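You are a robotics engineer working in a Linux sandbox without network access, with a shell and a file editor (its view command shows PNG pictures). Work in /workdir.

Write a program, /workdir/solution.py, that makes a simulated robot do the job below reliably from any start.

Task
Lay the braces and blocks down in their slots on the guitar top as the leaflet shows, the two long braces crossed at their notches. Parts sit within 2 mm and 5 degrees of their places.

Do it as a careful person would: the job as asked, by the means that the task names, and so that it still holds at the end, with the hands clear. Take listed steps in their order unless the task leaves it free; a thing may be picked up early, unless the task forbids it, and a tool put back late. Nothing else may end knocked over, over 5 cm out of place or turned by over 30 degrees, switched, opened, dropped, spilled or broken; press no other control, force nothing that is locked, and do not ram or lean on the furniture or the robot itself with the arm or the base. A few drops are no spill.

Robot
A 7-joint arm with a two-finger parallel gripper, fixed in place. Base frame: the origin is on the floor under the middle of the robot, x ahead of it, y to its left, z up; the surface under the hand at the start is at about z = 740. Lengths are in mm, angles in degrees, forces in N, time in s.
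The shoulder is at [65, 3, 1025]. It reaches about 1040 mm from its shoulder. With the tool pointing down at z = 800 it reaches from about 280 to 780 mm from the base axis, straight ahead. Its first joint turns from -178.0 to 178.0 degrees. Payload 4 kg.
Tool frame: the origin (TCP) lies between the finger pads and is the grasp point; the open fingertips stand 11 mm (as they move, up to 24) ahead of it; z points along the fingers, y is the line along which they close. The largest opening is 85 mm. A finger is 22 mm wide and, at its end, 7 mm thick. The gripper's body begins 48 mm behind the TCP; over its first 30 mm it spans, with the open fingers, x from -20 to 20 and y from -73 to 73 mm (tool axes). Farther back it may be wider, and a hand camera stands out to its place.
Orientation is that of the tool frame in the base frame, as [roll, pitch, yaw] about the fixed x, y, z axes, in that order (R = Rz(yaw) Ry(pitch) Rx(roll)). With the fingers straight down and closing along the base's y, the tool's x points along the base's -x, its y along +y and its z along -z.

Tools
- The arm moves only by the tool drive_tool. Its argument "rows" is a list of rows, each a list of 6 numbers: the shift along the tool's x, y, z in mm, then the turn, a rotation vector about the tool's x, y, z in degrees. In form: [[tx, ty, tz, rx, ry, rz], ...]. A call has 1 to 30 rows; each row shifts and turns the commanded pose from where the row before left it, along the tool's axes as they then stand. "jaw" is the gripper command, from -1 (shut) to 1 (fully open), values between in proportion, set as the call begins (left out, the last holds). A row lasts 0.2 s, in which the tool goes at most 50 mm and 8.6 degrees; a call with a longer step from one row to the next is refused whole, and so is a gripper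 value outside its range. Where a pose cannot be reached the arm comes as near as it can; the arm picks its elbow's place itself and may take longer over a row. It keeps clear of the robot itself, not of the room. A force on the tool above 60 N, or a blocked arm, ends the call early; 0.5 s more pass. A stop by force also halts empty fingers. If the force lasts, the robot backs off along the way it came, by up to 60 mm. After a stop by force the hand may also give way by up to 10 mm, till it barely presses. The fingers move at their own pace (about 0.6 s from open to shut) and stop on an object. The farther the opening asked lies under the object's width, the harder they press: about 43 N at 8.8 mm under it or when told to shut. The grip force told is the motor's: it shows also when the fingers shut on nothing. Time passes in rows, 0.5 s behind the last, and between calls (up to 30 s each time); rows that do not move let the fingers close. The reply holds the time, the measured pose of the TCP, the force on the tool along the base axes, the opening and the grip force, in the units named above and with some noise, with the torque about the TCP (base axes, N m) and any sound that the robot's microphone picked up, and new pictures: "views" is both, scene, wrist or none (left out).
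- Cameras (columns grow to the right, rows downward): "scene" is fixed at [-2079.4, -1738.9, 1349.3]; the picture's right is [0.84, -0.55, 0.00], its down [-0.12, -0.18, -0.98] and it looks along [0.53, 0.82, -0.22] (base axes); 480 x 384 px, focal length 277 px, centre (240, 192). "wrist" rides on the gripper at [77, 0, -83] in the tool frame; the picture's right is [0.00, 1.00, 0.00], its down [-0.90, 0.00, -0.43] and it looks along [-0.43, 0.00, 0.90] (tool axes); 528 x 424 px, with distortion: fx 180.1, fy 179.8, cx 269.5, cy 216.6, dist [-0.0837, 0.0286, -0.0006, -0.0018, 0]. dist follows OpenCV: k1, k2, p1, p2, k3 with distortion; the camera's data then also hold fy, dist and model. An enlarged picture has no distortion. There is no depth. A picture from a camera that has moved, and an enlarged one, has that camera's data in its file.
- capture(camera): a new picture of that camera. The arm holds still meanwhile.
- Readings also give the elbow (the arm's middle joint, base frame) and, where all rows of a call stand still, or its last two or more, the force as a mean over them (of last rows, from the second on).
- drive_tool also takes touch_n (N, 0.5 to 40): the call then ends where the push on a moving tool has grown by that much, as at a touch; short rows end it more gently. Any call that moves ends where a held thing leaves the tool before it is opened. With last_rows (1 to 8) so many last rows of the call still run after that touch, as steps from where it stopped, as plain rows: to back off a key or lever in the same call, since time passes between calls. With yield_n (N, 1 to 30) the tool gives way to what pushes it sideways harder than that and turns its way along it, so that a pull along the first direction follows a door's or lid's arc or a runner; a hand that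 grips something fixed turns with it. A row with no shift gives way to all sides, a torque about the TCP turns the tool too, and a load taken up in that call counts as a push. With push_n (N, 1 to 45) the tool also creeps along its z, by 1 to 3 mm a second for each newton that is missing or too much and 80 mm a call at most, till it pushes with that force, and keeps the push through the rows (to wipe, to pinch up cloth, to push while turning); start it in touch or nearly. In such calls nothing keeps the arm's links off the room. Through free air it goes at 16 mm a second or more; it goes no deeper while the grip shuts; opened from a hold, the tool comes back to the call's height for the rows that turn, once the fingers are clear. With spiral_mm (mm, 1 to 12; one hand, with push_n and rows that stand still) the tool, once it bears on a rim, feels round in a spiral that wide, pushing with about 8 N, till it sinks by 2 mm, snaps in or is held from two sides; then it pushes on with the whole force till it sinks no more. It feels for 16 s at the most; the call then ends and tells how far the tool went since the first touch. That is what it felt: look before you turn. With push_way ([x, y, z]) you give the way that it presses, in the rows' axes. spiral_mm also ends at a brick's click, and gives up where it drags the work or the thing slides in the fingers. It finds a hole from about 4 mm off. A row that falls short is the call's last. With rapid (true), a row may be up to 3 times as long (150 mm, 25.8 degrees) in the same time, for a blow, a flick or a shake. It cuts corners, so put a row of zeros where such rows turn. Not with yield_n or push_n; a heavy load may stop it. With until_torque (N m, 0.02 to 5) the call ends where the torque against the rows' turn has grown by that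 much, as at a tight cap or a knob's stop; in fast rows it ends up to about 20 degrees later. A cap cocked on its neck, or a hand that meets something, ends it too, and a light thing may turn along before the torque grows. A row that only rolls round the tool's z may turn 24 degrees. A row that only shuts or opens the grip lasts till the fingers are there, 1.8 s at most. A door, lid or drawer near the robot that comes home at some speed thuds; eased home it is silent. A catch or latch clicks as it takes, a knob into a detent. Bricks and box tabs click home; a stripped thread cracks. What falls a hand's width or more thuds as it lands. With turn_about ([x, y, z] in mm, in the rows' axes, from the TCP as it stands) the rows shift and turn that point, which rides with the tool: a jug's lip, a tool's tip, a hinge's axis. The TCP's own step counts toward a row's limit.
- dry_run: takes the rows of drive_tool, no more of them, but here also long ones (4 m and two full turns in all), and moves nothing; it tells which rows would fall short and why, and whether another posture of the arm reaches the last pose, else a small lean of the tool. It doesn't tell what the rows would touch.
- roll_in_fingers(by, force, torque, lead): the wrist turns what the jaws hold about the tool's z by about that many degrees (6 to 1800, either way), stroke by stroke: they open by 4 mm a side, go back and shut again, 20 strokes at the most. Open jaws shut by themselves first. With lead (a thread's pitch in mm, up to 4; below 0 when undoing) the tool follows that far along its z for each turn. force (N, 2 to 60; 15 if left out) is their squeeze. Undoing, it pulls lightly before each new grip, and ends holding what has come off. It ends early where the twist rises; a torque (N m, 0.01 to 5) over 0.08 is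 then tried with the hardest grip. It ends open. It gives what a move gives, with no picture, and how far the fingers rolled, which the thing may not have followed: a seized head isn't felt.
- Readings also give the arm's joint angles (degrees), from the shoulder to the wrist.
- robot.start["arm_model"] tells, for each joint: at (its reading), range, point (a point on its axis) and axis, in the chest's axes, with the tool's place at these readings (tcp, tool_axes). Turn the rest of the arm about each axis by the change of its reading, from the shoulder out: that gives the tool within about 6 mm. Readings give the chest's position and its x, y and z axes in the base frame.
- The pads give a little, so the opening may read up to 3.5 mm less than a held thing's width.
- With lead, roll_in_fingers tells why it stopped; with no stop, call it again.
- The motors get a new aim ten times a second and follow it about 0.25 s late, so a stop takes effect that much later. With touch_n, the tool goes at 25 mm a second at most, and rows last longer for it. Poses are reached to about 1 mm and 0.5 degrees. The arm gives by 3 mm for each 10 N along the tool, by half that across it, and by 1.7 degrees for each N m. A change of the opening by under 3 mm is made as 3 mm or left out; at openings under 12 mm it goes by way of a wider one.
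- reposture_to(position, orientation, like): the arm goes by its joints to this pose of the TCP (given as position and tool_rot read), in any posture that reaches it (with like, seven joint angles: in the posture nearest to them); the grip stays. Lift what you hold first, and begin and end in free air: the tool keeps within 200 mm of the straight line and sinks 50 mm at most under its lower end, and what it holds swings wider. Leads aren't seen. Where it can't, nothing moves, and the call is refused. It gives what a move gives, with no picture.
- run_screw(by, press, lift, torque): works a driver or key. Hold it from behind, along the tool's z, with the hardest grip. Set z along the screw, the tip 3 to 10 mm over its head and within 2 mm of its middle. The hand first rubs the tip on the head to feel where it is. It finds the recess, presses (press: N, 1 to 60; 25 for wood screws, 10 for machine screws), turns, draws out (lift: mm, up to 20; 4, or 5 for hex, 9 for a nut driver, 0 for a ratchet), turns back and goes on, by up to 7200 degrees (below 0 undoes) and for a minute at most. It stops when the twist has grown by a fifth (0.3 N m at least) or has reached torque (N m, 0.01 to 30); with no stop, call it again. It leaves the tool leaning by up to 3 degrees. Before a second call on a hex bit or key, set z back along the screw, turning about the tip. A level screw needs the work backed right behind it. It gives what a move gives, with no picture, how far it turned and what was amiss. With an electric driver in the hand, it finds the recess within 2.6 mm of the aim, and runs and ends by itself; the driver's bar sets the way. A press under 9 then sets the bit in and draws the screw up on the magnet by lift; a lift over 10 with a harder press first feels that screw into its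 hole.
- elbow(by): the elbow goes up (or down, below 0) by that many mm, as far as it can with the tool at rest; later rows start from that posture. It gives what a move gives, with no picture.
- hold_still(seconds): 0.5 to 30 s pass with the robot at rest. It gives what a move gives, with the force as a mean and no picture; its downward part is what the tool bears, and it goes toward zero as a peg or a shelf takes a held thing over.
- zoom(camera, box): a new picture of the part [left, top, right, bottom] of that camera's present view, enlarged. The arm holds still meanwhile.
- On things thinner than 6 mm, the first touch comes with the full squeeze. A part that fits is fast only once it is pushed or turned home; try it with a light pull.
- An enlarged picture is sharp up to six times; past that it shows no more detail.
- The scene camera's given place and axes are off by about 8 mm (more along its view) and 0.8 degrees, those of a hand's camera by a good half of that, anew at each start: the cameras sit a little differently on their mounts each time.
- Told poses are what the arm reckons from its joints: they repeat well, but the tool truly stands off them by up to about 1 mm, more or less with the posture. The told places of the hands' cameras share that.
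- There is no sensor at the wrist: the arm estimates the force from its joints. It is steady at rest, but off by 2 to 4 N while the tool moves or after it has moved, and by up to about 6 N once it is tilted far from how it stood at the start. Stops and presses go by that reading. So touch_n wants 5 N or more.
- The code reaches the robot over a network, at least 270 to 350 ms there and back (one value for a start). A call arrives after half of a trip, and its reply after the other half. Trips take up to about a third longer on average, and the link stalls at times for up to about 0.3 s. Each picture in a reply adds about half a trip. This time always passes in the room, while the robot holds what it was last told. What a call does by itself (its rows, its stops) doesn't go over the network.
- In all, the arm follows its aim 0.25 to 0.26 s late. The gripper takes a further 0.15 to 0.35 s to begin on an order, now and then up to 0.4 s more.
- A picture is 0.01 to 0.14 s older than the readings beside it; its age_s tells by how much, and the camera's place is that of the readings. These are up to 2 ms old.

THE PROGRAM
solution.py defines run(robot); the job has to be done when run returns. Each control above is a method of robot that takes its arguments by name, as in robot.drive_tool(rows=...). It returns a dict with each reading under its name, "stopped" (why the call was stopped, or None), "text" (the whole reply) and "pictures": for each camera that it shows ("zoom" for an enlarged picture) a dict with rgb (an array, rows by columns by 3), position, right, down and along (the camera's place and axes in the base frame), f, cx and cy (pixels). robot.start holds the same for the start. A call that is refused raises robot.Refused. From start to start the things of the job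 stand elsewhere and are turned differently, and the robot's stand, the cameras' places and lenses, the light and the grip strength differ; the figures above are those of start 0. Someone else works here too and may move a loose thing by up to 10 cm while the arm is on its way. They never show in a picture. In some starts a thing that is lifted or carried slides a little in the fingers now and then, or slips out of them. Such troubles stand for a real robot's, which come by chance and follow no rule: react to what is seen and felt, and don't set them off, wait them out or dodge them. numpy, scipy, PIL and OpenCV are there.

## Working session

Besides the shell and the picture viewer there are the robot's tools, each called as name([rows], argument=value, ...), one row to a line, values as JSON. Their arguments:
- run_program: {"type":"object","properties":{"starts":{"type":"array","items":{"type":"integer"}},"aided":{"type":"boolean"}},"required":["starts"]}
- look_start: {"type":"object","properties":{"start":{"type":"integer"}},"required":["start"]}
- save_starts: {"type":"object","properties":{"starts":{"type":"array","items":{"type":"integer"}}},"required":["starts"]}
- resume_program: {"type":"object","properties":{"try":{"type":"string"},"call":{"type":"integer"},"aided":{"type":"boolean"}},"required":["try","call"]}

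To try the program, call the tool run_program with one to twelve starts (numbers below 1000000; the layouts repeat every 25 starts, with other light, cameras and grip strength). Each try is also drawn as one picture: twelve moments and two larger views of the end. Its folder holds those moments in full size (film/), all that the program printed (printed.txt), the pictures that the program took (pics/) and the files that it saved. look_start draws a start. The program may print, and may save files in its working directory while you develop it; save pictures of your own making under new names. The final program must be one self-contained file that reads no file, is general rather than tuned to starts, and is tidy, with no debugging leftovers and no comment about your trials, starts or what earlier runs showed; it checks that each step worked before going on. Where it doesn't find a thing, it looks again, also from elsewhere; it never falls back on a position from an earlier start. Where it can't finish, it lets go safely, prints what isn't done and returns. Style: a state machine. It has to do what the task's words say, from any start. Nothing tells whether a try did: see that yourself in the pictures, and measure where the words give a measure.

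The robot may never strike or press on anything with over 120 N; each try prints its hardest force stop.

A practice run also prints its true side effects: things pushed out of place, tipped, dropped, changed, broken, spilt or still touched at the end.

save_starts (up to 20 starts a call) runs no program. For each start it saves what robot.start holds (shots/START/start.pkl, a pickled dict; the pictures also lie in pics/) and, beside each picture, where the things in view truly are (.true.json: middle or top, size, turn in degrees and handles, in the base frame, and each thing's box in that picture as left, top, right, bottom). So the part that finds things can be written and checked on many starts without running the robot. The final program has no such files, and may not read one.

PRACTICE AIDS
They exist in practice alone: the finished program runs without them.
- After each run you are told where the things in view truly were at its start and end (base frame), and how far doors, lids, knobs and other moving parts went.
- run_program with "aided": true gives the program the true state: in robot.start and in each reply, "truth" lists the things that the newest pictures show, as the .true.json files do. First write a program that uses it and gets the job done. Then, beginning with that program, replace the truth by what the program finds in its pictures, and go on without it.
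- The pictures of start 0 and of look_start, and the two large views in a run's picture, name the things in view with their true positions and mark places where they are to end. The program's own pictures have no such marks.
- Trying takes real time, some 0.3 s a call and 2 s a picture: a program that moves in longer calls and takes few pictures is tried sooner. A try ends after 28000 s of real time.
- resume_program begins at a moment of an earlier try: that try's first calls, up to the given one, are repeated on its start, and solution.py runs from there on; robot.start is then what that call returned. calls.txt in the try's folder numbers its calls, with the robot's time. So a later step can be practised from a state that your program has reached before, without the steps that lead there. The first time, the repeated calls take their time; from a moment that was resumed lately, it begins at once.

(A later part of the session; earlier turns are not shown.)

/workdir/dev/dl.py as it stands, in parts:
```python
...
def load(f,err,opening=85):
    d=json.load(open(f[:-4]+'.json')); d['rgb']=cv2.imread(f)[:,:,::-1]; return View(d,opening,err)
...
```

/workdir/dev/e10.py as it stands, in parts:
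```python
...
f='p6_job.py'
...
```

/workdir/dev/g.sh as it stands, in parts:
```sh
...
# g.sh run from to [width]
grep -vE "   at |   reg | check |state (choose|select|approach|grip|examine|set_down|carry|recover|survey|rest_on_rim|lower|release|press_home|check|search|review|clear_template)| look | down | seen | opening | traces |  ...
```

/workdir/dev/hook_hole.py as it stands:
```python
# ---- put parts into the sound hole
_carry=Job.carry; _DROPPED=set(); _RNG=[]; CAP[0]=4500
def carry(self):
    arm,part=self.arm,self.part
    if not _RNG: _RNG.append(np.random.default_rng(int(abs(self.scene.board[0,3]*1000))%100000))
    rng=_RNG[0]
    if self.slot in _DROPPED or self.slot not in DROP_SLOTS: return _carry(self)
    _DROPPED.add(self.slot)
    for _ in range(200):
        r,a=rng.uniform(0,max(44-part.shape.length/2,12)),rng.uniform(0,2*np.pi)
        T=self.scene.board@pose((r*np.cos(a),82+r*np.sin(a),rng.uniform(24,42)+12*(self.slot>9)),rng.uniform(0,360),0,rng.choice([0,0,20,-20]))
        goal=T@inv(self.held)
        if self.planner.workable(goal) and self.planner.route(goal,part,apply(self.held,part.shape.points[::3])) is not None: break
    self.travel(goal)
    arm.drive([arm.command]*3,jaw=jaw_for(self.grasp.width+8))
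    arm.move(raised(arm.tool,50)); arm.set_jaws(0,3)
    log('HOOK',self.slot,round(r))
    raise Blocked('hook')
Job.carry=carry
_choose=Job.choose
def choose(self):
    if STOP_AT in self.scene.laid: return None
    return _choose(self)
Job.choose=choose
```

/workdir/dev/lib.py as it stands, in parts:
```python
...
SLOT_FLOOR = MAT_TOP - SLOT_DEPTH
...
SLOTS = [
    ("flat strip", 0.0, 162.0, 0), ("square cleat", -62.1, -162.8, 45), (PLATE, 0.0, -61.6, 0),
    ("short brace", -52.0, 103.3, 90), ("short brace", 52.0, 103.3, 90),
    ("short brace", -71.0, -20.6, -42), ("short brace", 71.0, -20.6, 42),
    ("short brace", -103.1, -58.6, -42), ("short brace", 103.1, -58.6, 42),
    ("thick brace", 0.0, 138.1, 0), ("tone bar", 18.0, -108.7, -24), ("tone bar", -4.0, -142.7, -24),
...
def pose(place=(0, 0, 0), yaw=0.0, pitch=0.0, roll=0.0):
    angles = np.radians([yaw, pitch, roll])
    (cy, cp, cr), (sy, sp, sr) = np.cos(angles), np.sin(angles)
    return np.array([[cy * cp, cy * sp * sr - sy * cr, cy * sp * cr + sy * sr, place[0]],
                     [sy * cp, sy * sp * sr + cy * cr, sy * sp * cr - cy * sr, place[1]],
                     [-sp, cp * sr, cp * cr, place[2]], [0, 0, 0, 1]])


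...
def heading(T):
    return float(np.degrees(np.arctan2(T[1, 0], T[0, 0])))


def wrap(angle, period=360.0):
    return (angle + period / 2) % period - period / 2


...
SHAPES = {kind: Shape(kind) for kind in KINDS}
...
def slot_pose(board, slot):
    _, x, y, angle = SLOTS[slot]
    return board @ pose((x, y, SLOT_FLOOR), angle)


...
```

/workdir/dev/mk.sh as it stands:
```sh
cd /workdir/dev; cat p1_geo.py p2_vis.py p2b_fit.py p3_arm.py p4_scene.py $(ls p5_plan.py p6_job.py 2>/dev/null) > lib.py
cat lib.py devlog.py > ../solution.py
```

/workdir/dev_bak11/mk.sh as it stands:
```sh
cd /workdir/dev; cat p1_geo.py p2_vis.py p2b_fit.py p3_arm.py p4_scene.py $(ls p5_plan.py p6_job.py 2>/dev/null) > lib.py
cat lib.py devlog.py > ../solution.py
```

run_program(starts=[150,151,152,153], aided=true)

```text
start 150: the program ran to its end; ended at 1470 s after 725 calls; force stops 0; side effects: none; picture: runs/077_start150/film.png
truly, at the start (base frame, mm): long lower brace middle [588.0, -111.0, 748.0], turned -47.0 degrees; long upper brace middle [209.0, -448.0, 748.0], turned -47.0 degrees; thick brace middle [651.0, -109.0, 749.0], turned -36.0 degrees; tone bar middle [347.0, -633.0, 747.0], turned -59.0 degrees; short brace middle [679.0, -3.0, 745.0], turned -22.0 degrees; short brace middle [684.0, -62.0, 745.0], turned -41.0 degrees; short brace middle [318.0, -696.0, 745.0], turned -68.0 degrees; short brace middle [731.0, -115.0, 745.0], turned -30.0 degrees; flat strip middle [799.0, -31.0, 744.0], turned -34.0 degrees; neck block middle [375.0, -753.0, 760.0], turned 104.0 degrees; bridge plate middle [566.0, 32.0, 752.0], turned -46.0 degrees; plate rest middle [566.0, 32.0, 745.0], turned -46.0 degrees
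truly, at the end (base frame, mm): long lower brace middle [588.0, -111.0, 748.0], turned -47.0 degrees; long upper brace middle [209.0, -448.0, 748.0], turned -47.0 degrees; tone bar middle [163.0, -678.0, 747.0], turned -42.0 degrees; tone bar middle [347.0, -633.0, 747.0], turned -59.0 degrees; short brace middle [523.0, -262.0, 760.0], turned 45.0 degrees; short brace middle [349.0, -262.0, 760.0], turned 93.0 degrees; short brace middle [449.0, -363.0, 760.0], turned -3.0 degrees; short brace middle [449.0, -188.0, 760.0], turned 45.0 degrees; flat strip middle [529.0, -183.0, 759.0], turned -45.0 degrees; neck block middle [375.0, -753.0, 760.0], turned 104.0 degrees; tail block middle [115.0, -590.0, 760.0], turned -140.0 degrees; bridge plate middle [369.0, -341.0, 757.0], turned -45.0 degrees; bracing leaflet middle [675.0, -522.0, 873.0], turned -125.0 degrees
The square cleat has slipped out of the fingers.
The bridge plate has slipped out of the fingers.
The short brace has slipped out of the fingers.
The short brace has slipped out of the fingers.
The short brace has slipped out of the fingers.
The short brace has slipped out of the fingers.
The short brace has slipped out of the fingers.

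start 151: the program ran to its end; ended at 1978 s after 965 calls; force stops 0; side effects: none; picture: runs/077_start151/film.png
truly, at the start (base frame, mm): long lower brace middle [417.0, 249.0, 748.0], turned 5.0 degrees; long upper brace middle [426.0, -274.0, 748.0], turned 2.0 degrees; thick brace middle [523.0, 414.0, 749.0], turned 180.0 degrees; tone bar middle [471.0, -330.0, 747.0], turned -174.0 degrees; tone bar middle [400.0, -245.0, 747.0], turned -1.0 degrees; short brace middle [305.0, -361.0, 745.0], turned -22.0 degrees; short brace middle [484.0, 297.0, 745.0], turned -28.0 degrees; short brace middle [581.0, -335.0, 745.0], turned 7.0 degrees; short brace middle [576.0, 297.0, 745.0], turned -17.0 degrees; short brace middle [652.0, -298.0, 745.0], turned 26.0 degrees; short brace middle [527.0, 359.0, 745.0], turned -3.0 degrees; flat strip middle [345.0, 401.0, 744.0], turned 0.0 degrees; neck block middle [719.0, -399.0, 760.0], turned 155.0 degrees; tail block middle [393.0, -523.0, 760.0], turned -79.0 degrees; bridge plate middle [318.0, 322.0, 752.0], turned -5.0 degrees; square cleat middle [521.0, -432.0, 743.0], turned 43.0 degrees
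truly, at the end (base frame, mm): long lower brace middle [417.0, 249.0, 748.0], turned 5.0 degrees; long upper brace middle [426.0, -274.0, 748.0], turned 2.0 degrees; tone bar middle [471.0, -330.0, 747.0], turned -174.0 degrees; tone bar middle [400.0, -245.0, 747.0], turned -1.0 degrees; short brace middle [524.0, -39.0, 760.0], turned -138.0 degrees; short brace middle [401.0, 85.0, 760.0], turned 90.0 degrees; short brace middle [505.0, 85.0, 760.0], turned 90.0 degrees; short brace middle [381.0, -39.0, 760.0], turned -42.0 degrees; neck block middle [719.0, -399.0, 760.0], turned 155.0 degrees; tail block middle [393.0, -523.0, 760.0], turned -79.0 degrees; bridge plate middle [453.0, -80.0, 757.0], turned 180.0 degrees; bracing leaflet middle [762.0, -45.0, 873.0], turned -84.0 degrees
The square cleat has slipped out of the fingers.
The bridge plate has slipped out of the fingers.
The bridge plate has slipped out of the fingers.
The bridge plate has slipped out of the fingers.
The bridge plate has slipped out of the fingers.
The short brace has slipped out of the fingers.
The short brace has slipped out of the fingers.
The short brace has slipped out of the fingers.
The short brace has slipped out of the fingers.

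start 152: the program ran to its end; ended at 1604 s after 786 calls; force stops 0; side effects: none; picture: runs/077_start152/film.png
truly, at the start (base frame, mm): long lower brace middle [446.0, 199.0, 748.0], turned 3.0 degrees; long upper brace middle [461.0, -326.0, 748.0], turned -2.0 degrees; thick brace middle [514.0, 239.0, 749.0], turned -1.0 degrees; tone bar middle [357.0, -372.0, 747.0], turned -11.0 degrees; tone bar middle [569.0, -372.0, 747.0], turned 5.0 degrees; short brace middle [428.0, -434.0, 745.0], turned 10.0 degrees; short brace middle [481.0, 325.0, 745.0], turned 29.0 degrees; short brace middle [468.0, -374.0, 745.0], turned 37.0 degrees; short brace middle [391.0, 273.0, 745.0], turned -2.0 degrees; short brace middle [643.0, -409.0, 745.0], turned -22.0 degrees; short brace middle [655.0, 270.0, 745.0], turned -8.0 degrees; flat strip middle [773.0, 155.0, 744.0], turned 58.0 degrees; neck block middle [713.0, -503.0, 760.0], turned 72.0 degrees; tail block middle [480.0, -541.0, 760.0], turned -69.0 degrees; square cleat middle [325.0, -438.0, 743.0], turned 131.0 degrees; bracing leaflet middle [777.0, -144.0, 873.0], turned -86.0 degrees
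truly, at the end (base frame, mm): long lower brace middle [446.0, 199.0, 748.0], turned 3.0 degrees; long upper brace middle [461.0, -326.0, 748.0], turned -2.0 degrees; tone bar middle [569.0, -372.0, 747.0], turned 5.0 degrees; short brace middle [381.0, -89.0, 760.0], turned -42.0 degrees; short brace middle [524.0, -89.0, 760.0], turned 42.0 degrees; short brace middle [505.0, 34.0, 760.0], turned 90.0 degrees; short brace middle [401.0, 35.0, 760.0], turned 90.0 degrees; neck block middle [713.0, -503.0, 760.0], turned 72.0 degrees; tail block middle [480.0, -541.0, 760.0], turned -69.0 degrees; bridge plate middle [452.0, -130.0, 757.0], turned 180.0 degrees; bracing leaflet middle [777.0, -144.0, 873.0], turned -86.0 degrees
The square cleat has slipped out of the fingers.
The bridge plate has slipped out of the fingers.
The short brace has slipped out of the fingers.
The short brace has slipped out of the fingers.
The short brace has slipped out of the fingers.
The short brace has slipped out of the fingers.
The short brace has slipped out of the fingers.

start 153: the program ran to its end; ended at 1467 s after 707 calls; force stops 0; side effects: none; picture: runs/077_start153/film.png
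truly, at the start (base frame, mm): long lower brace middle [161.0, 498.0, 748.0], turned 43.0 degrees; long upper brace middle [576.0, 153.0, 748.0], turned 48.0 degrees; tone bar middle [575.0, -36.0, 747.0], turned 14.0 degrees; tone bar middle [739.0, 10.0, 747.0], turned -90.0 degrees; short brace middle [532.0, 11.0, 745.0], turned 59.0 degrees; short brace middle [633.0, 113.0, 745.0], turned 60.0 degrees; short brace middle [677.0, 175.0, 745.0], turned 32.0 degrees; neck block middle [818.0, 256.0, 760.0], turned 171.0 degrees; tail block middle [676.0, 96.0, 760.0], turned 48.0 degrees; square cleat middle [262.0, 174.0, 743.0], turned 46.0 degrees
truly, at the end (base frame, mm): long lower brace middle [161.0, 498.0, 748.0], turned 43.0 degrees; long upper brace middle [576.0, 153.0, 748.0], turned 48.0 degrees; tone bar middle [739.0, 10.0, 747.0], turned -90.0 degrees; short brace middle [259.0, 379.0, 760.0], turned 135.0 degrees; short brace middle [333.0, 278.0, 760.0], turned 3.0 degrees; short brace middle [332.0, 452.0, 760.0], turned 135.0 degrees; short brace middle [433.0, 379.0, 760.0], turned 87.0 degrees; flat strip middle [254.0, 458.0, 759.0], turned -135.0 degrees; neck block middle [818.0, 256.0, 760.0], turned 171.0 degrees; tail block middle [676.0, 96.0, 760.0], turned 48.0 degrees; bridge plate middle [412.0, 299.0, 757.0], turned -135.0 degrees; bracing leaflet middle [531.0, 657.0, 873.0], turned -36.0 degrees
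The square cleat has slipped out of the fingers.
The bridge plate has slipped out of the fingers.
The short brace has slipped out of the fingers.
The short brace has slipped out of the fingers.
The short brace has slipped out of the fingers.
The short brace has slipped out of the fingers.
```

```bash
cd /workdir/dev; for s in 150 151 152 153; do echo == $s; grep -E "HOOK|clear |make_room|state push|GIVEUP|TROUBLE|  grip|state search" ../runs/077_start$s/log.txt | sed 's/  */ /g; s/state //; s/\. / /g; s/\(grip [0-9.]*\).*/\1/; s/^ *[0-9.]* //' | grep -v "TROUBLE hook" | tr '\n' '|' | sed 's/HOOK/\nHOOK/g' | cut -c1-330; echo; done; (cat lib.py devlog.py; echo "DROP_SLOTS={0,8,10,14,15}; STOP_AT=99"; cat hook_hole.py) > ../solution.py
```

```text
== 150
grip 16.1|grip 16.8|
HOOK 1 9 |search |clear square cleat [ 9 90 20 116 17 -119.] [29 17 0 0.] |grip 17.2|push |grip 16.8|grip 22.1|
HOOK 2 1 |search |clear bridge plate [ 3 87 15 1 1 156.] [34 22 0 0.] |grip 22.1|grip 22.1|grip 6.8|
HOOK 3 15 |search |clear short brace [ 10 93 12 0 -1 -84.] [19 7 0 0.] |grip 6.8|grip 6.8|grip 6.8|
HOOK 4 11 |search |clear short brace [ 8 69 16 -18 119 -117.] [15 11 10 -4.] |grip 11.2|TROUBLE stopped in row 14: the held thing left the tool; the commanded pose is now the measured one |grip 6.8|grip 6.8|
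HOOK 5 1 |search |clear short brace [ -1 81 12 -0 -0 -97.] [19 7 0 0.] |grip 6.8|grip 6.8|grip 7.2|
HOOK 6 17 |search |clear short brace [ 17 77 14 -1 -3 -25.] [19 7 0 0.] |grip 6.8|grip 7.2|

== 151
grip 15.8|grip 16.9|
HOOK 1 30 |search |clear square cleat [ -16 74 21 115 21 -117.] [ 29 17 -10 0.] |grip 17.3|push |grip 16.9|grip 22.0|
HOOK 2 9 |search |clear bridge plate [ -1 73 15 -6 5 116.] [34 22 0 0.] |grip 22.0|grip 22.0|grip 22.0|TROUBLE stopped in row 14: the held thing left the tool; the commanded pose is now the measured one |search |clear bridge plate [ -11 102 19 -0 1 -149.] [34 22 0 0.] |grip 22.0|grip 22.0|TROUBLE nothing was felt |grip 22.0|TROU
HOOK 3 12 |search |clear short brace [-20 73 23 52 172 -3.] [ 14 7 -10 0.] |grip 6.8|grip 6.8|grip 6.8|
HOOK 4 20 |search |clear short brace [ 12 109 23 -49 -173 1.] [19 7 0 0.] |grip 7.2|grip 6.8|grip 6.8|
HOOK 5 14 |search |clear short brace [ -2 99 18 -73 -68 60.] [ 23 11 -10 -4.] |grip 11.2|grip 6.8|push |push |grip 46.1|grip 7.2|
HOOK 6 5 |search |clear short brace [ -11 89 15 30 -112 -109.] [18 11 10 0.] |grip 10.8|grip 46.1|grip 6.8|

== 152
grip 16.0|grip 16.8|
HOOK 1 25 |search |clear square cleat [ -9 104 12 -0 1 -14.] [ 24 17 -10 -4.] |grip 17.2|grip 16.8|grip 22.0|
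HOOK 2 1 |search |clear bridge plate [ 0 82 15 -1 1 -161.] [34 22 0 0.] |grip 22.0|grip 22.0|grip 6.8|
HOOK 3 20 |search |clear short brace [-20 91 16 9 -6 126.] [ 19 7 -10 0.] |grip 7.2|grip 6.8|grip 6.8|
HOOK 4 19 |search |clear short brace [ 7 91 16 -67 -70 71.] [23 11 0 0.] |grip 10.8|grip 6.8|grip 6.8|
HOOK 5 15 |search |clear short brace [17 81 12 -1 -0 89.] [14 7 0 0.] |grip 6.8|grip 6.8|grip 6.8|
HOOK 6 6 |search |clear short brace [ -24 81 24 -123 131 2.] [19 7 0 4.] |grip 7.2|TROUBLE stopped in row 5: the held thing left the tool; the commanded pose is now the measured one |search |clear short brace [ 11 61 16 -10 97 -134.] [58 46 0 0.] |grip 0.0|clear short brace [ 4 61 16 -15 117 -122.] None |make_room |push |clear s

== 153
grip 16.0|grip 16.7|
HOOK 1 22 |search |clear square cleat [ 3 104 12 -0 0 13.] [ 29 17 -10 4.] |grip 17.3|grip 16.7|grip 22.0|
HOOK 2 1 |search |clear bridge plate [ 1 85 13 2 -2 86.] [ 34 22 -10 0.] |grip 22.0|grip 22.0|grip 7.2|
HOOK 3 7 |search |clear short brace [ 2 92 15 72 62 62.] [23 11 10 0.] |grip 10.8|grip 6.8|grip 6.8|
HOOK 4 16 |search |clear short brace [ -1 98 15 11 123 122.] [15 11 20 0.] |grip 10.8|grip 6.8|grip 6.8|
HOOK 5 15 |search |clear short brace [ -15 78 18 -102 -30 30.] [19 12 10 0.] |grip 11.2|grip 6.8|grip 46.0|grip 6.8|
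HOOK 6 17 |search |clear short brace [-10 73 12 0 -2 145.] [19 7 0 0.] |grip 6.8|grip 6.8|
```

run_program(starts=[154,155,156,157], aided=true)

```text
start 154: the program ran to its end; ended at 1958 s after 1005 calls; force stops 0; side effects: none; picture: runs/078_start154/film.png
truly, at the start (base frame, mm): long lower brace middle [531.0, 380.0, 748.0], turned 177.0 degrees; long upper brace middle [525.0, -133.0, 748.0], turned -9.0 degrees; thick brace middle [637.0, 434.0, 749.0], turned -1.0 degrees; tone bar middle [515.0, -346.0, 747.0], turned -118.0 degrees; tone bar middle [810.0, -102.0, 747.0], turned 91.0 degrees; short brace middle [534.0, -248.0, 745.0], turned 7.0 degrees; short brace middle [555.0, -187.0, 745.0], turned -4.0 degrees; short brace middle [666.0, -204.0, 745.0], turned -12.0 degrees; neck block middle [710.0, -362.0, 760.0], turned -75.0 degrees; tail block middle [696.0, -245.0, 760.0], turned 166.0 degrees; square cleat middle [420.0, -217.0, 743.0], turned -51.0 degrees
truly, at the end (base frame, mm): 
The flat strip has slipped out of the fingers.
The short brace has slipped out of the fingers.
The tone bar has slipped out of the fingers.
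The tail block has slipped out of the fingers.
The neck block has slipped out of the fingers.
All braces and blocks lie in their slots.

start 155: the program ran to its end; ended at 2040 s after 1028 calls; force stops 0; side effects: none; picture: runs/078_start155/film.png
truly, at the start (base frame, mm): long lower brace middle [295.0, 556.0, 748.0], turned -144.0 degrees; long upper brace middle [615.0, 86.0, 748.0], turned 39.0 degrees; thick brace middle [231.0, 563.0, 749.0], turned 47.0 degrees; tone bar middle [681.0, -71.0, 747.0], turned 155.0 degrees; tone bar middle [857.0, 253.0, 747.0], turned 92.0 degrees; short brace middle [476.0, 23.0, 745.0], turned 60.0 degrees; short brace middle [96.0, 553.0, 745.0], turned 17.0 degrees; short brace middle [671.0, 219.0, 745.0], turned 35.0 degrees; short brace middle [170.0, 560.0, 745.0], turned 57.0 degrees; short brace middle [725.0, 110.0, 745.0], turned 28.0 degrees; short brace middle [228.0, 685.0, 745.0], turned 14.0 degrees; flat strip middle [149.0, 669.0, 744.0], turned -131.0 degrees; neck block middle [856.0, 27.0, 760.0], turned -19.0 degrees; tail block middle [781.0, 17.0, 760.0], turned 133.0 degrees; bridge plate middle [58.0, 448.0, 752.0], turned 56.0 degrees; plate rest middle [58.0, 448.0, 745.0], turned 56.0 degrees
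truly, at the end (base frame, mm): long lower brace middle [417.0, 309.0, 763.0], turned -3.0 degrees; long upper brace middle [403.0, 295.0, 763.0], turned -87.0 degrees; thick brace middle [306.0, 406.0, 764.0], turned 45.0 degrees; tone bar middle [501.0, 204.0, 762.0], turned 21.0 degrees; tone bar middle [493.0, 243.0, 762.0], turned 21.0 degrees; short brace middle [468.0, 342.0, 760.0], turned 88.0 degrees; short brace middle [518.0, 339.0, 760.0], turned -93.0 degrees; short brace middle [294.0, 343.0, 760.0], turned 135.0 degrees; short brace middle [368.0, 243.0, 760.0], turned 3.0 degrees; short brace middle [368.0, 417.0, 760.0], turned 135.0 degrees; short brace middle [372.0, 193.0, 760.0], turned 3.0 degrees; flat strip middle [289.0, 423.0, 759.0], turned -135.0 degrees; neck block middle [269.0, 442.0, 775.0], turned 45.0 degrees; tail block middle [538.0, 175.0, 775.0], turned 45.0 degrees; bridge plate middle [448.0, 264.0, 757.0], turned 45.0 degrees; square cleat middle [474.0, 148.0, 758.0], turned 0.0 degrees
The flat strip has slipped out of the fingers.
The short brace has slipped out of the fingers.
The tone bar has slipped out of the fingers.
The tail block has slipped out of the fingers.
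The neck block has slipped out of the fingers.
All braces and blocks lie in their slots.

start 156: the program ran to its end; ended at 2429 s after 1191 calls; force stops 0; side effects: none; picture: runs/078_start156/film.png
truly, at the start (base frame, mm): long lower brace middle [138.0, 628.0, 748.0], turned 47.0 degrees; long upper brace middle [463.0, 227.0, 748.0], turned 47.0 degrees; thick brace middle [119.0, 683.0, 749.0], turned 50.0 degrees; tone bar middle [422.0, 127.0, 747.0], turned 50.0 degrees; tone bar middle [644.0, 341.0, 747.0], turned 122.0 degrees; short brace middle [575.0, 136.0, 745.0], turned 50.0 degrees; short brace middle [524.0, 236.0, 745.0], turned 55.0 degrees; short brace middle [639.0, 263.0, 745.0], turned 10.0 degrees; neck block middle [700.0, 137.0, 760.0], turned -165.0 degrees; tail block middle [585.0, 51.0, 760.0], turned 87.0 degrees; square cleat middle [513.0, 36.0, 743.0], turned -142.0 degrees
truly, at the end (base frame, mm): long lower brace middle [310.0, 415.0, 763.0], turned -3.0 degrees; long upper brace middle [296.0, 402.0, 763.0], turned -87.0 degrees; thick brace middle [201.0, 512.0, 764.0], turned 45.0 degrees; tone bar middle [388.0, 349.0, 762.0], turned -159.0 degrees; tone bar middle [396.0, 310.0, 762.0], turned -159.0 degrees; short brace middle [412.0, 446.0, 760.0], turned 87.0 degrees; short brace middle [261.0, 348.0, 760.0], turned 3.0 degrees; short brace middle [187.0, 450.0, 760.0], turned 135.0 degrees; short brace middle [261.0, 524.0, 760.0], turned 135.0 degrees; short brace middle [362.0, 450.0, 760.0], turned 87.0 degrees; short brace middle [266.0, 299.0, 760.0], turned 3.0 degrees; flat strip middle [184.0, 528.0, 759.0], turned -135.0 degrees; neck block middle [163.0, 548.0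, 775.0], turned -135.0 degrees; tail block middle [432.0, 280.0, 775.0], turned 46.0 degrees; bridge plate middle [341.0, 371.0, 757.0], turned 45.0 degrees; square cleat middle [369.0, 254.0, 758.0], turned 180.0 degrees
The flat strip has slipped out of the fingers.
The short brace has slipped out of the fingers.
The short brace has slipped out of the fingers.
The short brace has slipped out of the fingers.
The tone bar has slipped out of the fingers.
The tail block has slipped out of the fingers.
The neck block has slipped out of the fingers.
All braces and blocks lie in their slots.

start 157: the program ran to its end; ended at 2435 s after 1252 calls; force stops 0; side effects: none; picture: runs/078_start157/film.png
truly, at the start (base frame, mm): long lower brace middle [152.0, 503.0, 748.0], turned 49.0 degrees; long upper brace middle [578.0, 125.0, 748.0], turned 39.0 degrees; thick brace middle [187.0, 602.0, 749.0], turned 45.0 degrees; tone bar middle [416.0, 32.0, 747.0], turned 137.0 degrees; short brace middle [43.0, 557.0, 745.0], turned 80.0 degrees; short brace middle [136.0, 616.0, 745.0], turned 38.0 degrees; short brace middle [706.0, 271.0, 745.0], turned 32.0 degrees; short brace middle [83.0, 639.0, 745.0], turned 25.0 degrees; flat strip middle [303.0, 735.0, 744.0], turned 153.0 degrees; neck block middle [840.0, 168.0, 760.0], turned -159.0 degrees; tail block middle [735.0, 148.0, 760.0], turned -147.0 degrees; bridge plate middle [37.0, 472.0, 752.0], turned 37.0 degrees; plate rest middle [37.0, 472.0, 745.0], turned 37.0 degrees
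truly, at the end (base frame, mm): long lower brace middle [381.0, 344.0, 763.0], turned -3.0 degrees; long upper brace middle [367.0, 330.0, 763.0], turned -87.0 degrees; thick brace middle [270.0, 440.0, 764.0], turned 45.0 degrees; tone bar middle [458.0, 279.0, 762.0], turned -159.0 degrees; tone bar middle [467.0, 239.0, 762.0], turned -159.0 degrees; short brace middle [332.0, 278.0, 760.0], turned 3.0 degrees; short brace middle [332.0, 453.0, 760.0], turned 135.0 degrees; short brace middle [336.0, 228.0, 760.0], turned 3.0 degrees; short brace middle [483.0, 374.0, 760.0], turned -93.0 degrees; short brace middle [258.0, 379.0, 760.0], turned 135.0 degrees; short brace middle [434.0, 379.0, 760.0], turned 87.0 degrees; flat strip middle [254.0, 458.0, 759.0], turned 45.0 degrees; neck block middle [234.0, 477.0, 775.0], turned -135.0 degrees; tail block middle [502.0, 210.0, 775.0], turned -135.0 degrees; bridge plate middle [412.0, 299.0, 757.0], turned 45.0 degrees; square cleat middle [440.0, 184.0, 758.0], turned -90.0 degrees
The flat strip has slipped out of the fingers.
The short brace has slipped out of the fingers.
The short brace has slipped out of the fingers.
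The tone bar has slipped out of the fingers.
The tail block has slipped out of the fingers.
The neck block has slipped out of the fingers.
All braces and blocks lie in their slots.
```

```bash
cd /workdir/dev; cat > t92.py <<'EOF'
import sys,glob,pickle,numpy as np
from lib import *
for run in sys.argv[1:]:
    seen={}; fs=sorted(glob.glob(f'../runs/{run}/d*.pkl'))
    D=[pickle.load(open(f,'rb')) for f in fs[-4:]]
    T=max((d['truth'] for d in D[::-1] if len(d['scene']['laid'])==16),key=len); B=D[-1]['scene']['board']
    P=[];Q=[];N=[];A=[];Z=[]
    for s,(kind,*_) in enumerate(SLOTS):
        S=slot_pose(B,s); c=[t for t in T if t['name']==kind]
        if not c: continue
        t=min(c,key=lambda t:np.linalg.norm(S[:2,3]-t['centre'][:2]))
        if np.linalg.norm(S[:2,3]-t['centre'][:2])>15: continue
        P.append(S[:2,3]);Q.append(t['centre'][:2]);N.append(s);A.append(wrap(t['yaw']-heading(S),90 if 'cleat' in kind else 180));Z.append((t['centre'][2]-B[2,3]-SLOT_FLOOR-SHAPES[kind].height/2,t.get('tilt')))
    P,Q=np.array(P),np.array(Q); p,q=P-P.mean(0),Q-Q.mean(0); a=np.arctan2((p[:,0]*q[:,1]-p[:,1]*q[:,0]).sum(),(p*q).sum())
    e=q-p@pose(yaw=np.degrees(a))[:2,:2].T; r=np.linalg.norm(e,axis=1)
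    print(run,len(N),'worst',r.max().round(2),'slot',N[r.argmax()],e[r.argmax()].round(1),'angle',np.abs(A).max().round(1),'z',np.round(np.ptp([z for z,_ in Z]),1),'tilt',max(t or 0 for _,t in Z))
EOF
python3 t92.py 076_start137 078_start154 078_start155 078_start156 078_start157; grep -E "check .*slot (5|6) " ../runs/078_start155/log.txt
```

```text
 545.8    check [-0.98  0.01 -0.31] 1.0 wrong 422 1192 slot 5 end -0.7 2 
 592.1    check [-0.75 -0.22  0.66] 1.0 wrong 321 1179 slot 6 end -0.4 2 
 800.1    check [-0.85  0.32 -0.28] 0.97 wrong 0 144 slot 5 end 0.6 5 
 800.1    check [-0.5  -0.12  0.92] 1.0 wrong 31 174 slot 6 end 1.3 5 
1114.9    check [-0.87  0.22 -0.34] 0.99 wrong 1 156 slot 5 end 0.7 5 
1114.9    check [-0.65 -0.04  0.9 ] 1.0 wrong 30 174 slot 6 end 1.1 5 
1354.4    check [-0.83  0.17 -0.34] 1.0 wrong 0 161 slot 5 end 0.7 5 
1354.4    check [-0.67 -0.14  0.95] 1.0 wrong 51 178 slot 6 end 0.8 5 
1701.5    check [-0.59  0.29  0.  ] 0.92 wrong 0 151 slot 5 end 1.7 5 
1701.5    check [-0.93 -0.15  0.54] 1.0 wrong 21 179 slot 6 end 1.3 5 
1955.8    check [-0.66 -0.01 -0.96] 0.89 wrong 6 154 slot 5 end -0.1 5 
1955.8    check [-0.83  0.03  0.77] 1.0 wrong 38 185 slot 6 end 0.8 5 
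2027.5    check [-0.81  0.09 -0.91] 0.91 wrong 0 150 slot 5 end 0.2 5 
2027.5    check [-0.75  0.05  0.79] 1.0 wrong 46 183 slot 6 end 1.1 5 
/workdir/dev/t92.py:14: RuntimeWarning: Mean of empty slice.
  P,Q=np.array(P),np.array(Q); p,q=P-P.mean(0),Q-Q.mean(0); a=np.arctan2((p[:,0]*q[:,1]-p[:,1]*q[:,0]).sum(),(p*q).sum())
numpy/_core/_methods.py:144: RuntimeWarning: invalid value encountered in scalar divide
  ret = ret.dtype.type(ret / rcount)
Traceback (most recent call last):
  File "/workdir/dev/t92.py", line 14, in <module>
    P,Q=np.array(P),np.array(Q); p,q=P-P.mean(0),Q-Q.mean(0); a=np.arctan2((p[:,0]*q[:,1]-p[:,1]*q[:,0]).sum(),(p*q).sum())
                                                                            ~^^^^^
IndexError: too many indices for array: array is 1-dimensional, but 2 were indexed
```

```bash
cd /workdir/dev; python3 - <<'EOF'
import glob,pickle
for run in ('076_start137','078_start154','078_start155'):
    fs=sorted(glob.glob(f'../runs/{run}/d*.pkl'))
    print(run,[(f[-8:-4],len(d['truth'] or []),len(d['scene']['laid'])) for f in fs[-10:] for d in [pickle.load(open(f,'rb'))]])
EOF
python3 t92.py 078_start155 078_start156 078_start157 2>&1 | tail -3; ls ../runs/078_start154/pics | tail -6; ls ../runs/076_start137/pics | tail -6;  ls ../runs/078_start154/film
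```

```text
076_start137 [('d067', 0, 14), ('d068', 0, 14), ('d069', 0, 14), ('d070', 0, 15), ('d071', 0, 15), ('d072', 0, 15), ('d073', 0, 15), ('d074', 0, 16), ('d075', 0, 16), ('d076', 0, 16)]
078_start154 [('d112', 0, 15), ('d113', 0, 15), ('d114', 0, 15), ('d115', 0, 15), ('d116', 0, 15), ('d117', 0, 15), ('d118', 0, 15), ('d119', 0, 15), ('d120', 0, 16), ('d121', 0, 16)]
078_start155 [('d119', 16, 15), ('d120', 16, 15), ('d121', 16, 15), ('d122', 16, 15), ('d123', 16, 15), ('d124', 16, 15), ('d125', 16, 15), ('d126', 16, 16), ('d127', 16, 16), ('d128', 16, 16)]
078_start155 15 worst 1.32 slot 6 [-0.5 -1.2] angle 1.1 z 1.0 tilt 180
078_start156 16 worst 1.44 slot 5 [-1. -1.] angle 1.0 z 1.0 tilt 0
078_start157 16 worst 1.06 slot 7 [-0.9 -0.5] angle 0.0 z 1.0 tilt 0
995_zoom.json
995_zoom.png
997_zoom.json
997_zoom.png
999_zoom.json
999_zoom.png
985_zoom.json
985_zoom.png
991_zoom.json
991_zoom.png
994_zoom.json
994_zoom.png
00_0s.png
01_58s.png
02_120s.png
03_201s.png
04_320s.png
05_492s.png
06_678s.png
07_885s.png
08_1093s.png
09_1347s.png
10_1663s.png
11_1958s.png
```

```bash
cd /workdir/dev; python3 - <<'EOF'
import glob,pickle,re
for run in ('078_start154','078_start155'):
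    fs=sorted(glob.glob(f'../runs/{run}/d*.pkl')); n=[]; last=None
    for f in fs:
        d=pickle.load(open(f,'rb')); n.append(len(d['truth'] or []))
        if n[-1]: last=(f,d['truth'])
    print(run,n); print(last[0],[(t['name'],t['centre'],t['yaw'],t.get('tilt')) for t in last[1] if t.get('tilt') or run.endswith('154')])
EOF

```

```text
078_start154 [16, 15, 13, 14, 13, 16, 13, 13, 13, 12, 13, 12, 12, 14, 14, 11, 11, 12, 12, 15, 13, 13, 12, 14, 12, 13, 14, 11, 11, 12, 13, 11, 11, 12, 13, 12, 12, 14, 14, 13, 13, 13, 13, 11, 11, 16, 16, 14, 13, 13, 16, 13, 12, 13, 14, 13, 13, 16, 16, 11, 11, 16, 16, 15, 15, 11, 16, 12, 11, 11, 15, 14, 15, 11, 13, 12, 13, 13, 14, 16, 14, 13, 14, 13, 12, 13, 14, 16, 16, 11, 13, 12, 16, 16, 11, 11, 16, 16, 14, 14, 13, 16, 12, 11, 11, 11, 13, 0, 0, 0, 0, 0, 0, 0, 0, 0, 0, 0, 0, 0, 0]
../runs/078_start154/d107.pkl [('long lower brace', [563.0, 123.0, 763.0], -48.0, 0), ('long upper brace', [542.0, 123.0, 763.0], -132.0, 0), ('thick brace', [553.0, 270.0, 764.0], 0.0, 0), ('tone bar', [549.0, -11.0, 762.0], 156.0, 0), ('tone bar', [572.0, 23.0, 762.0], 156.0, 0), ('short brace', [482.0, 112.0, 760.0], -42.0, 0), ('short brace', [605.0, 234.0, 760.0], 90.0, 0), ('short brace', [657.0, 73.0, 760.0], -138.0, 0), ('short brace', [449.0, 73.0, 760.0], -42.0, 0), ('neck block', [710.0, -362.0, 760.0], -75.0, 0), ('tail block', [538.0, -32.0, 807.0], 0.0, 180), ('square cleat', [491.0, -30.0, 758.0], -45.0, 0), ('bracing leaflet', [882.0, 222.0, 873.0], -88.0, 0)]
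078_start155 [16, 16, 16, 16, 16, 16, 16, 16, 16, 16, 16, 16, 16, 16, 16, 16, 16, 16, 16, 16, 16, 16, 16, 16, 16, 16, 16, 16, 16, 16, 16, 16, 16, 16, 16, 15, 15, 16, 16, 16, 16, 16, 16, 16, 16, 16, 16, 16, 16, 16, 16, 16, 16, 16, 16, 16, 16, 16, 16, 16, 16, 16, 15, 15, 16, 16, 16, 16, 16, 16, 16, 16, 16, 16, 16, 16, 16, 16, 16, 16, 16, 16, 16, 16, 16, 16, 16, 16, 16, 16, 16, 16, 16, 16, 16, 15, 16, 16, 16, 16, 15, 15, 16, 16, 16, 16, 16, 16, 16, 16, 16, 16, 16, 16, 15, 15, 16, 16, 16, 16, 16, 16, 16, 16, 16, 16, 16, 16]
../runs/078_start155/d128.pkl [('tail block', [538.0, 175.0, 775.0], 45.0, 180)]
```

View /workdir/runs/078_start154/film.png

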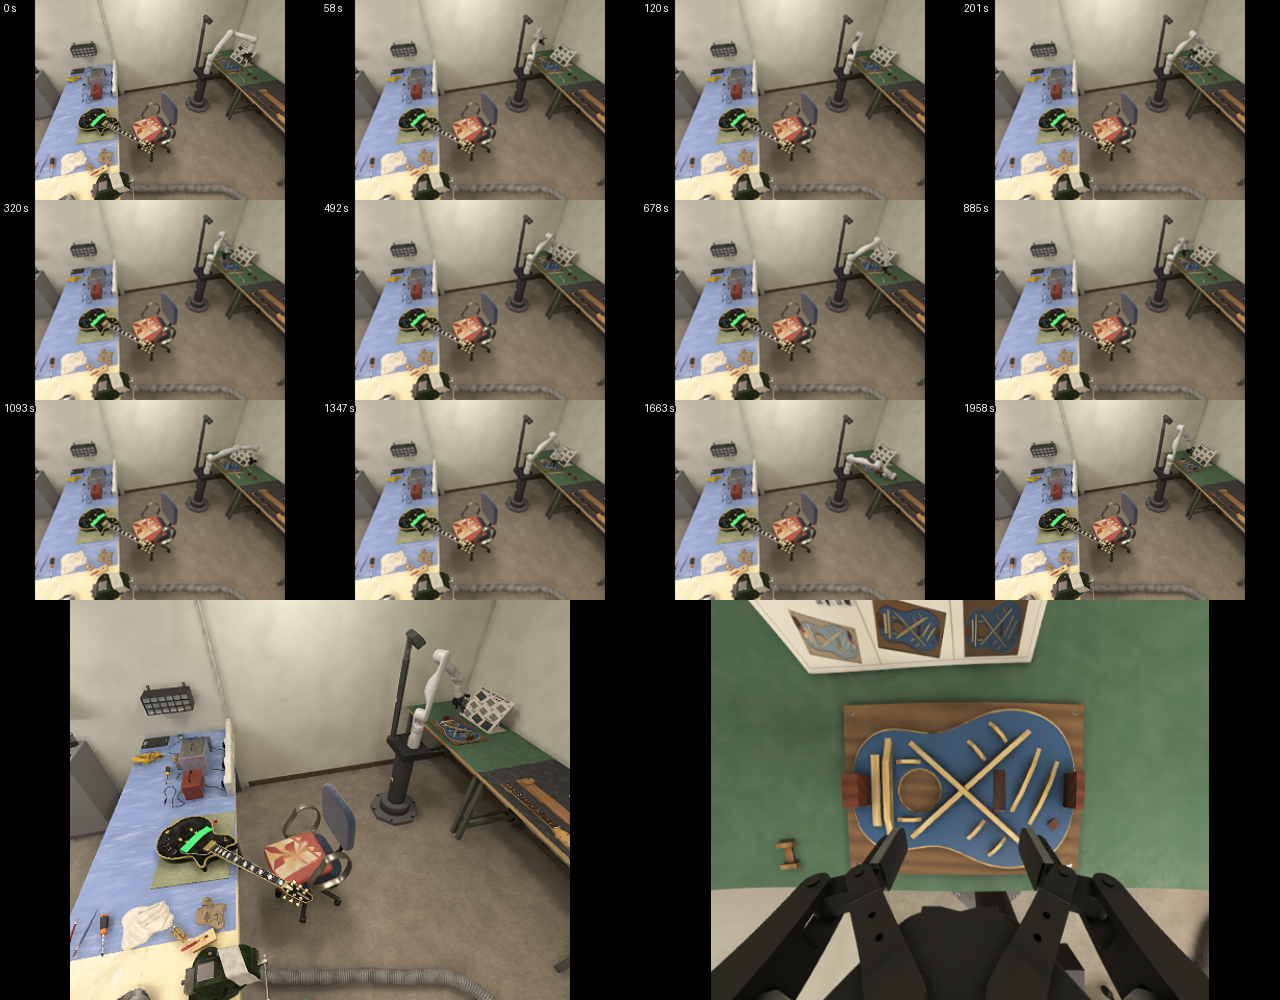

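```bash
cd /workdir/dev; sh mk.sh; python3 fin.py; cd ..; rm -rf __pycache__; diff final_v3.py solution.py; cp solution.py final_v4.py
```

```text
unused local votes count
unused local votes count
2232 lines; over 120: 0
36c36
< SOUND_HOLE = (0.0, 82.0, 41.0)
---
> SOUND_HOLE, HOLE_LEDGE = (0.0, 82.0, 41.0), 3.0
1155,1158c1155,1158
<         solids = [s for i, s in enumerate(scene.fixtures()) if mat or i not in (1, 2)]
<         solids += scene.rest_bars() + [part.solid() for part in scene.parts(*without)]
<         self.solids = [(s.min(0) - 30, s.max(0) + 30, np.unique(ConvexHull(s).equations.round(5), axis=0))
<                        for s in solids]
---
>         solids = scene.fixtures() + scene.rest_bars() + [part.solid() for part in scene.parts(*without)]
>         self.solids = [(s.min(0) - 30, s.max(0) + 30, np.unique(ConvexHull(s).equations.round(5), axis=0), i in (1, 2))
>                        for i, s in enumerate(solids) if mat or i not in (1, 2)]
>         self.hole = apply(scene.board, (*SOUND_HOLE[:2], 0))[:2]
1165c1165
<         for low, high, planes in self.solids:
---
>         for low, high, planes, is_mat in self.solids:
1168c1168,1171
<                 least = (near @ planes[:, :3].T + planes[:, 3]).max(1).min(initial=least)
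---
>                 gaps = (near @ planes[:, :3].T + planes[:, 3]).max(1)
>                 if is_mat:
>                     gaps = np.maximum(gaps, SOUND_HOLE[2] - HOLE_LEDGE - np.hypot(*(near[:, :2] - self.hole).T))
>                 least = gaps.min(initial=least)
```

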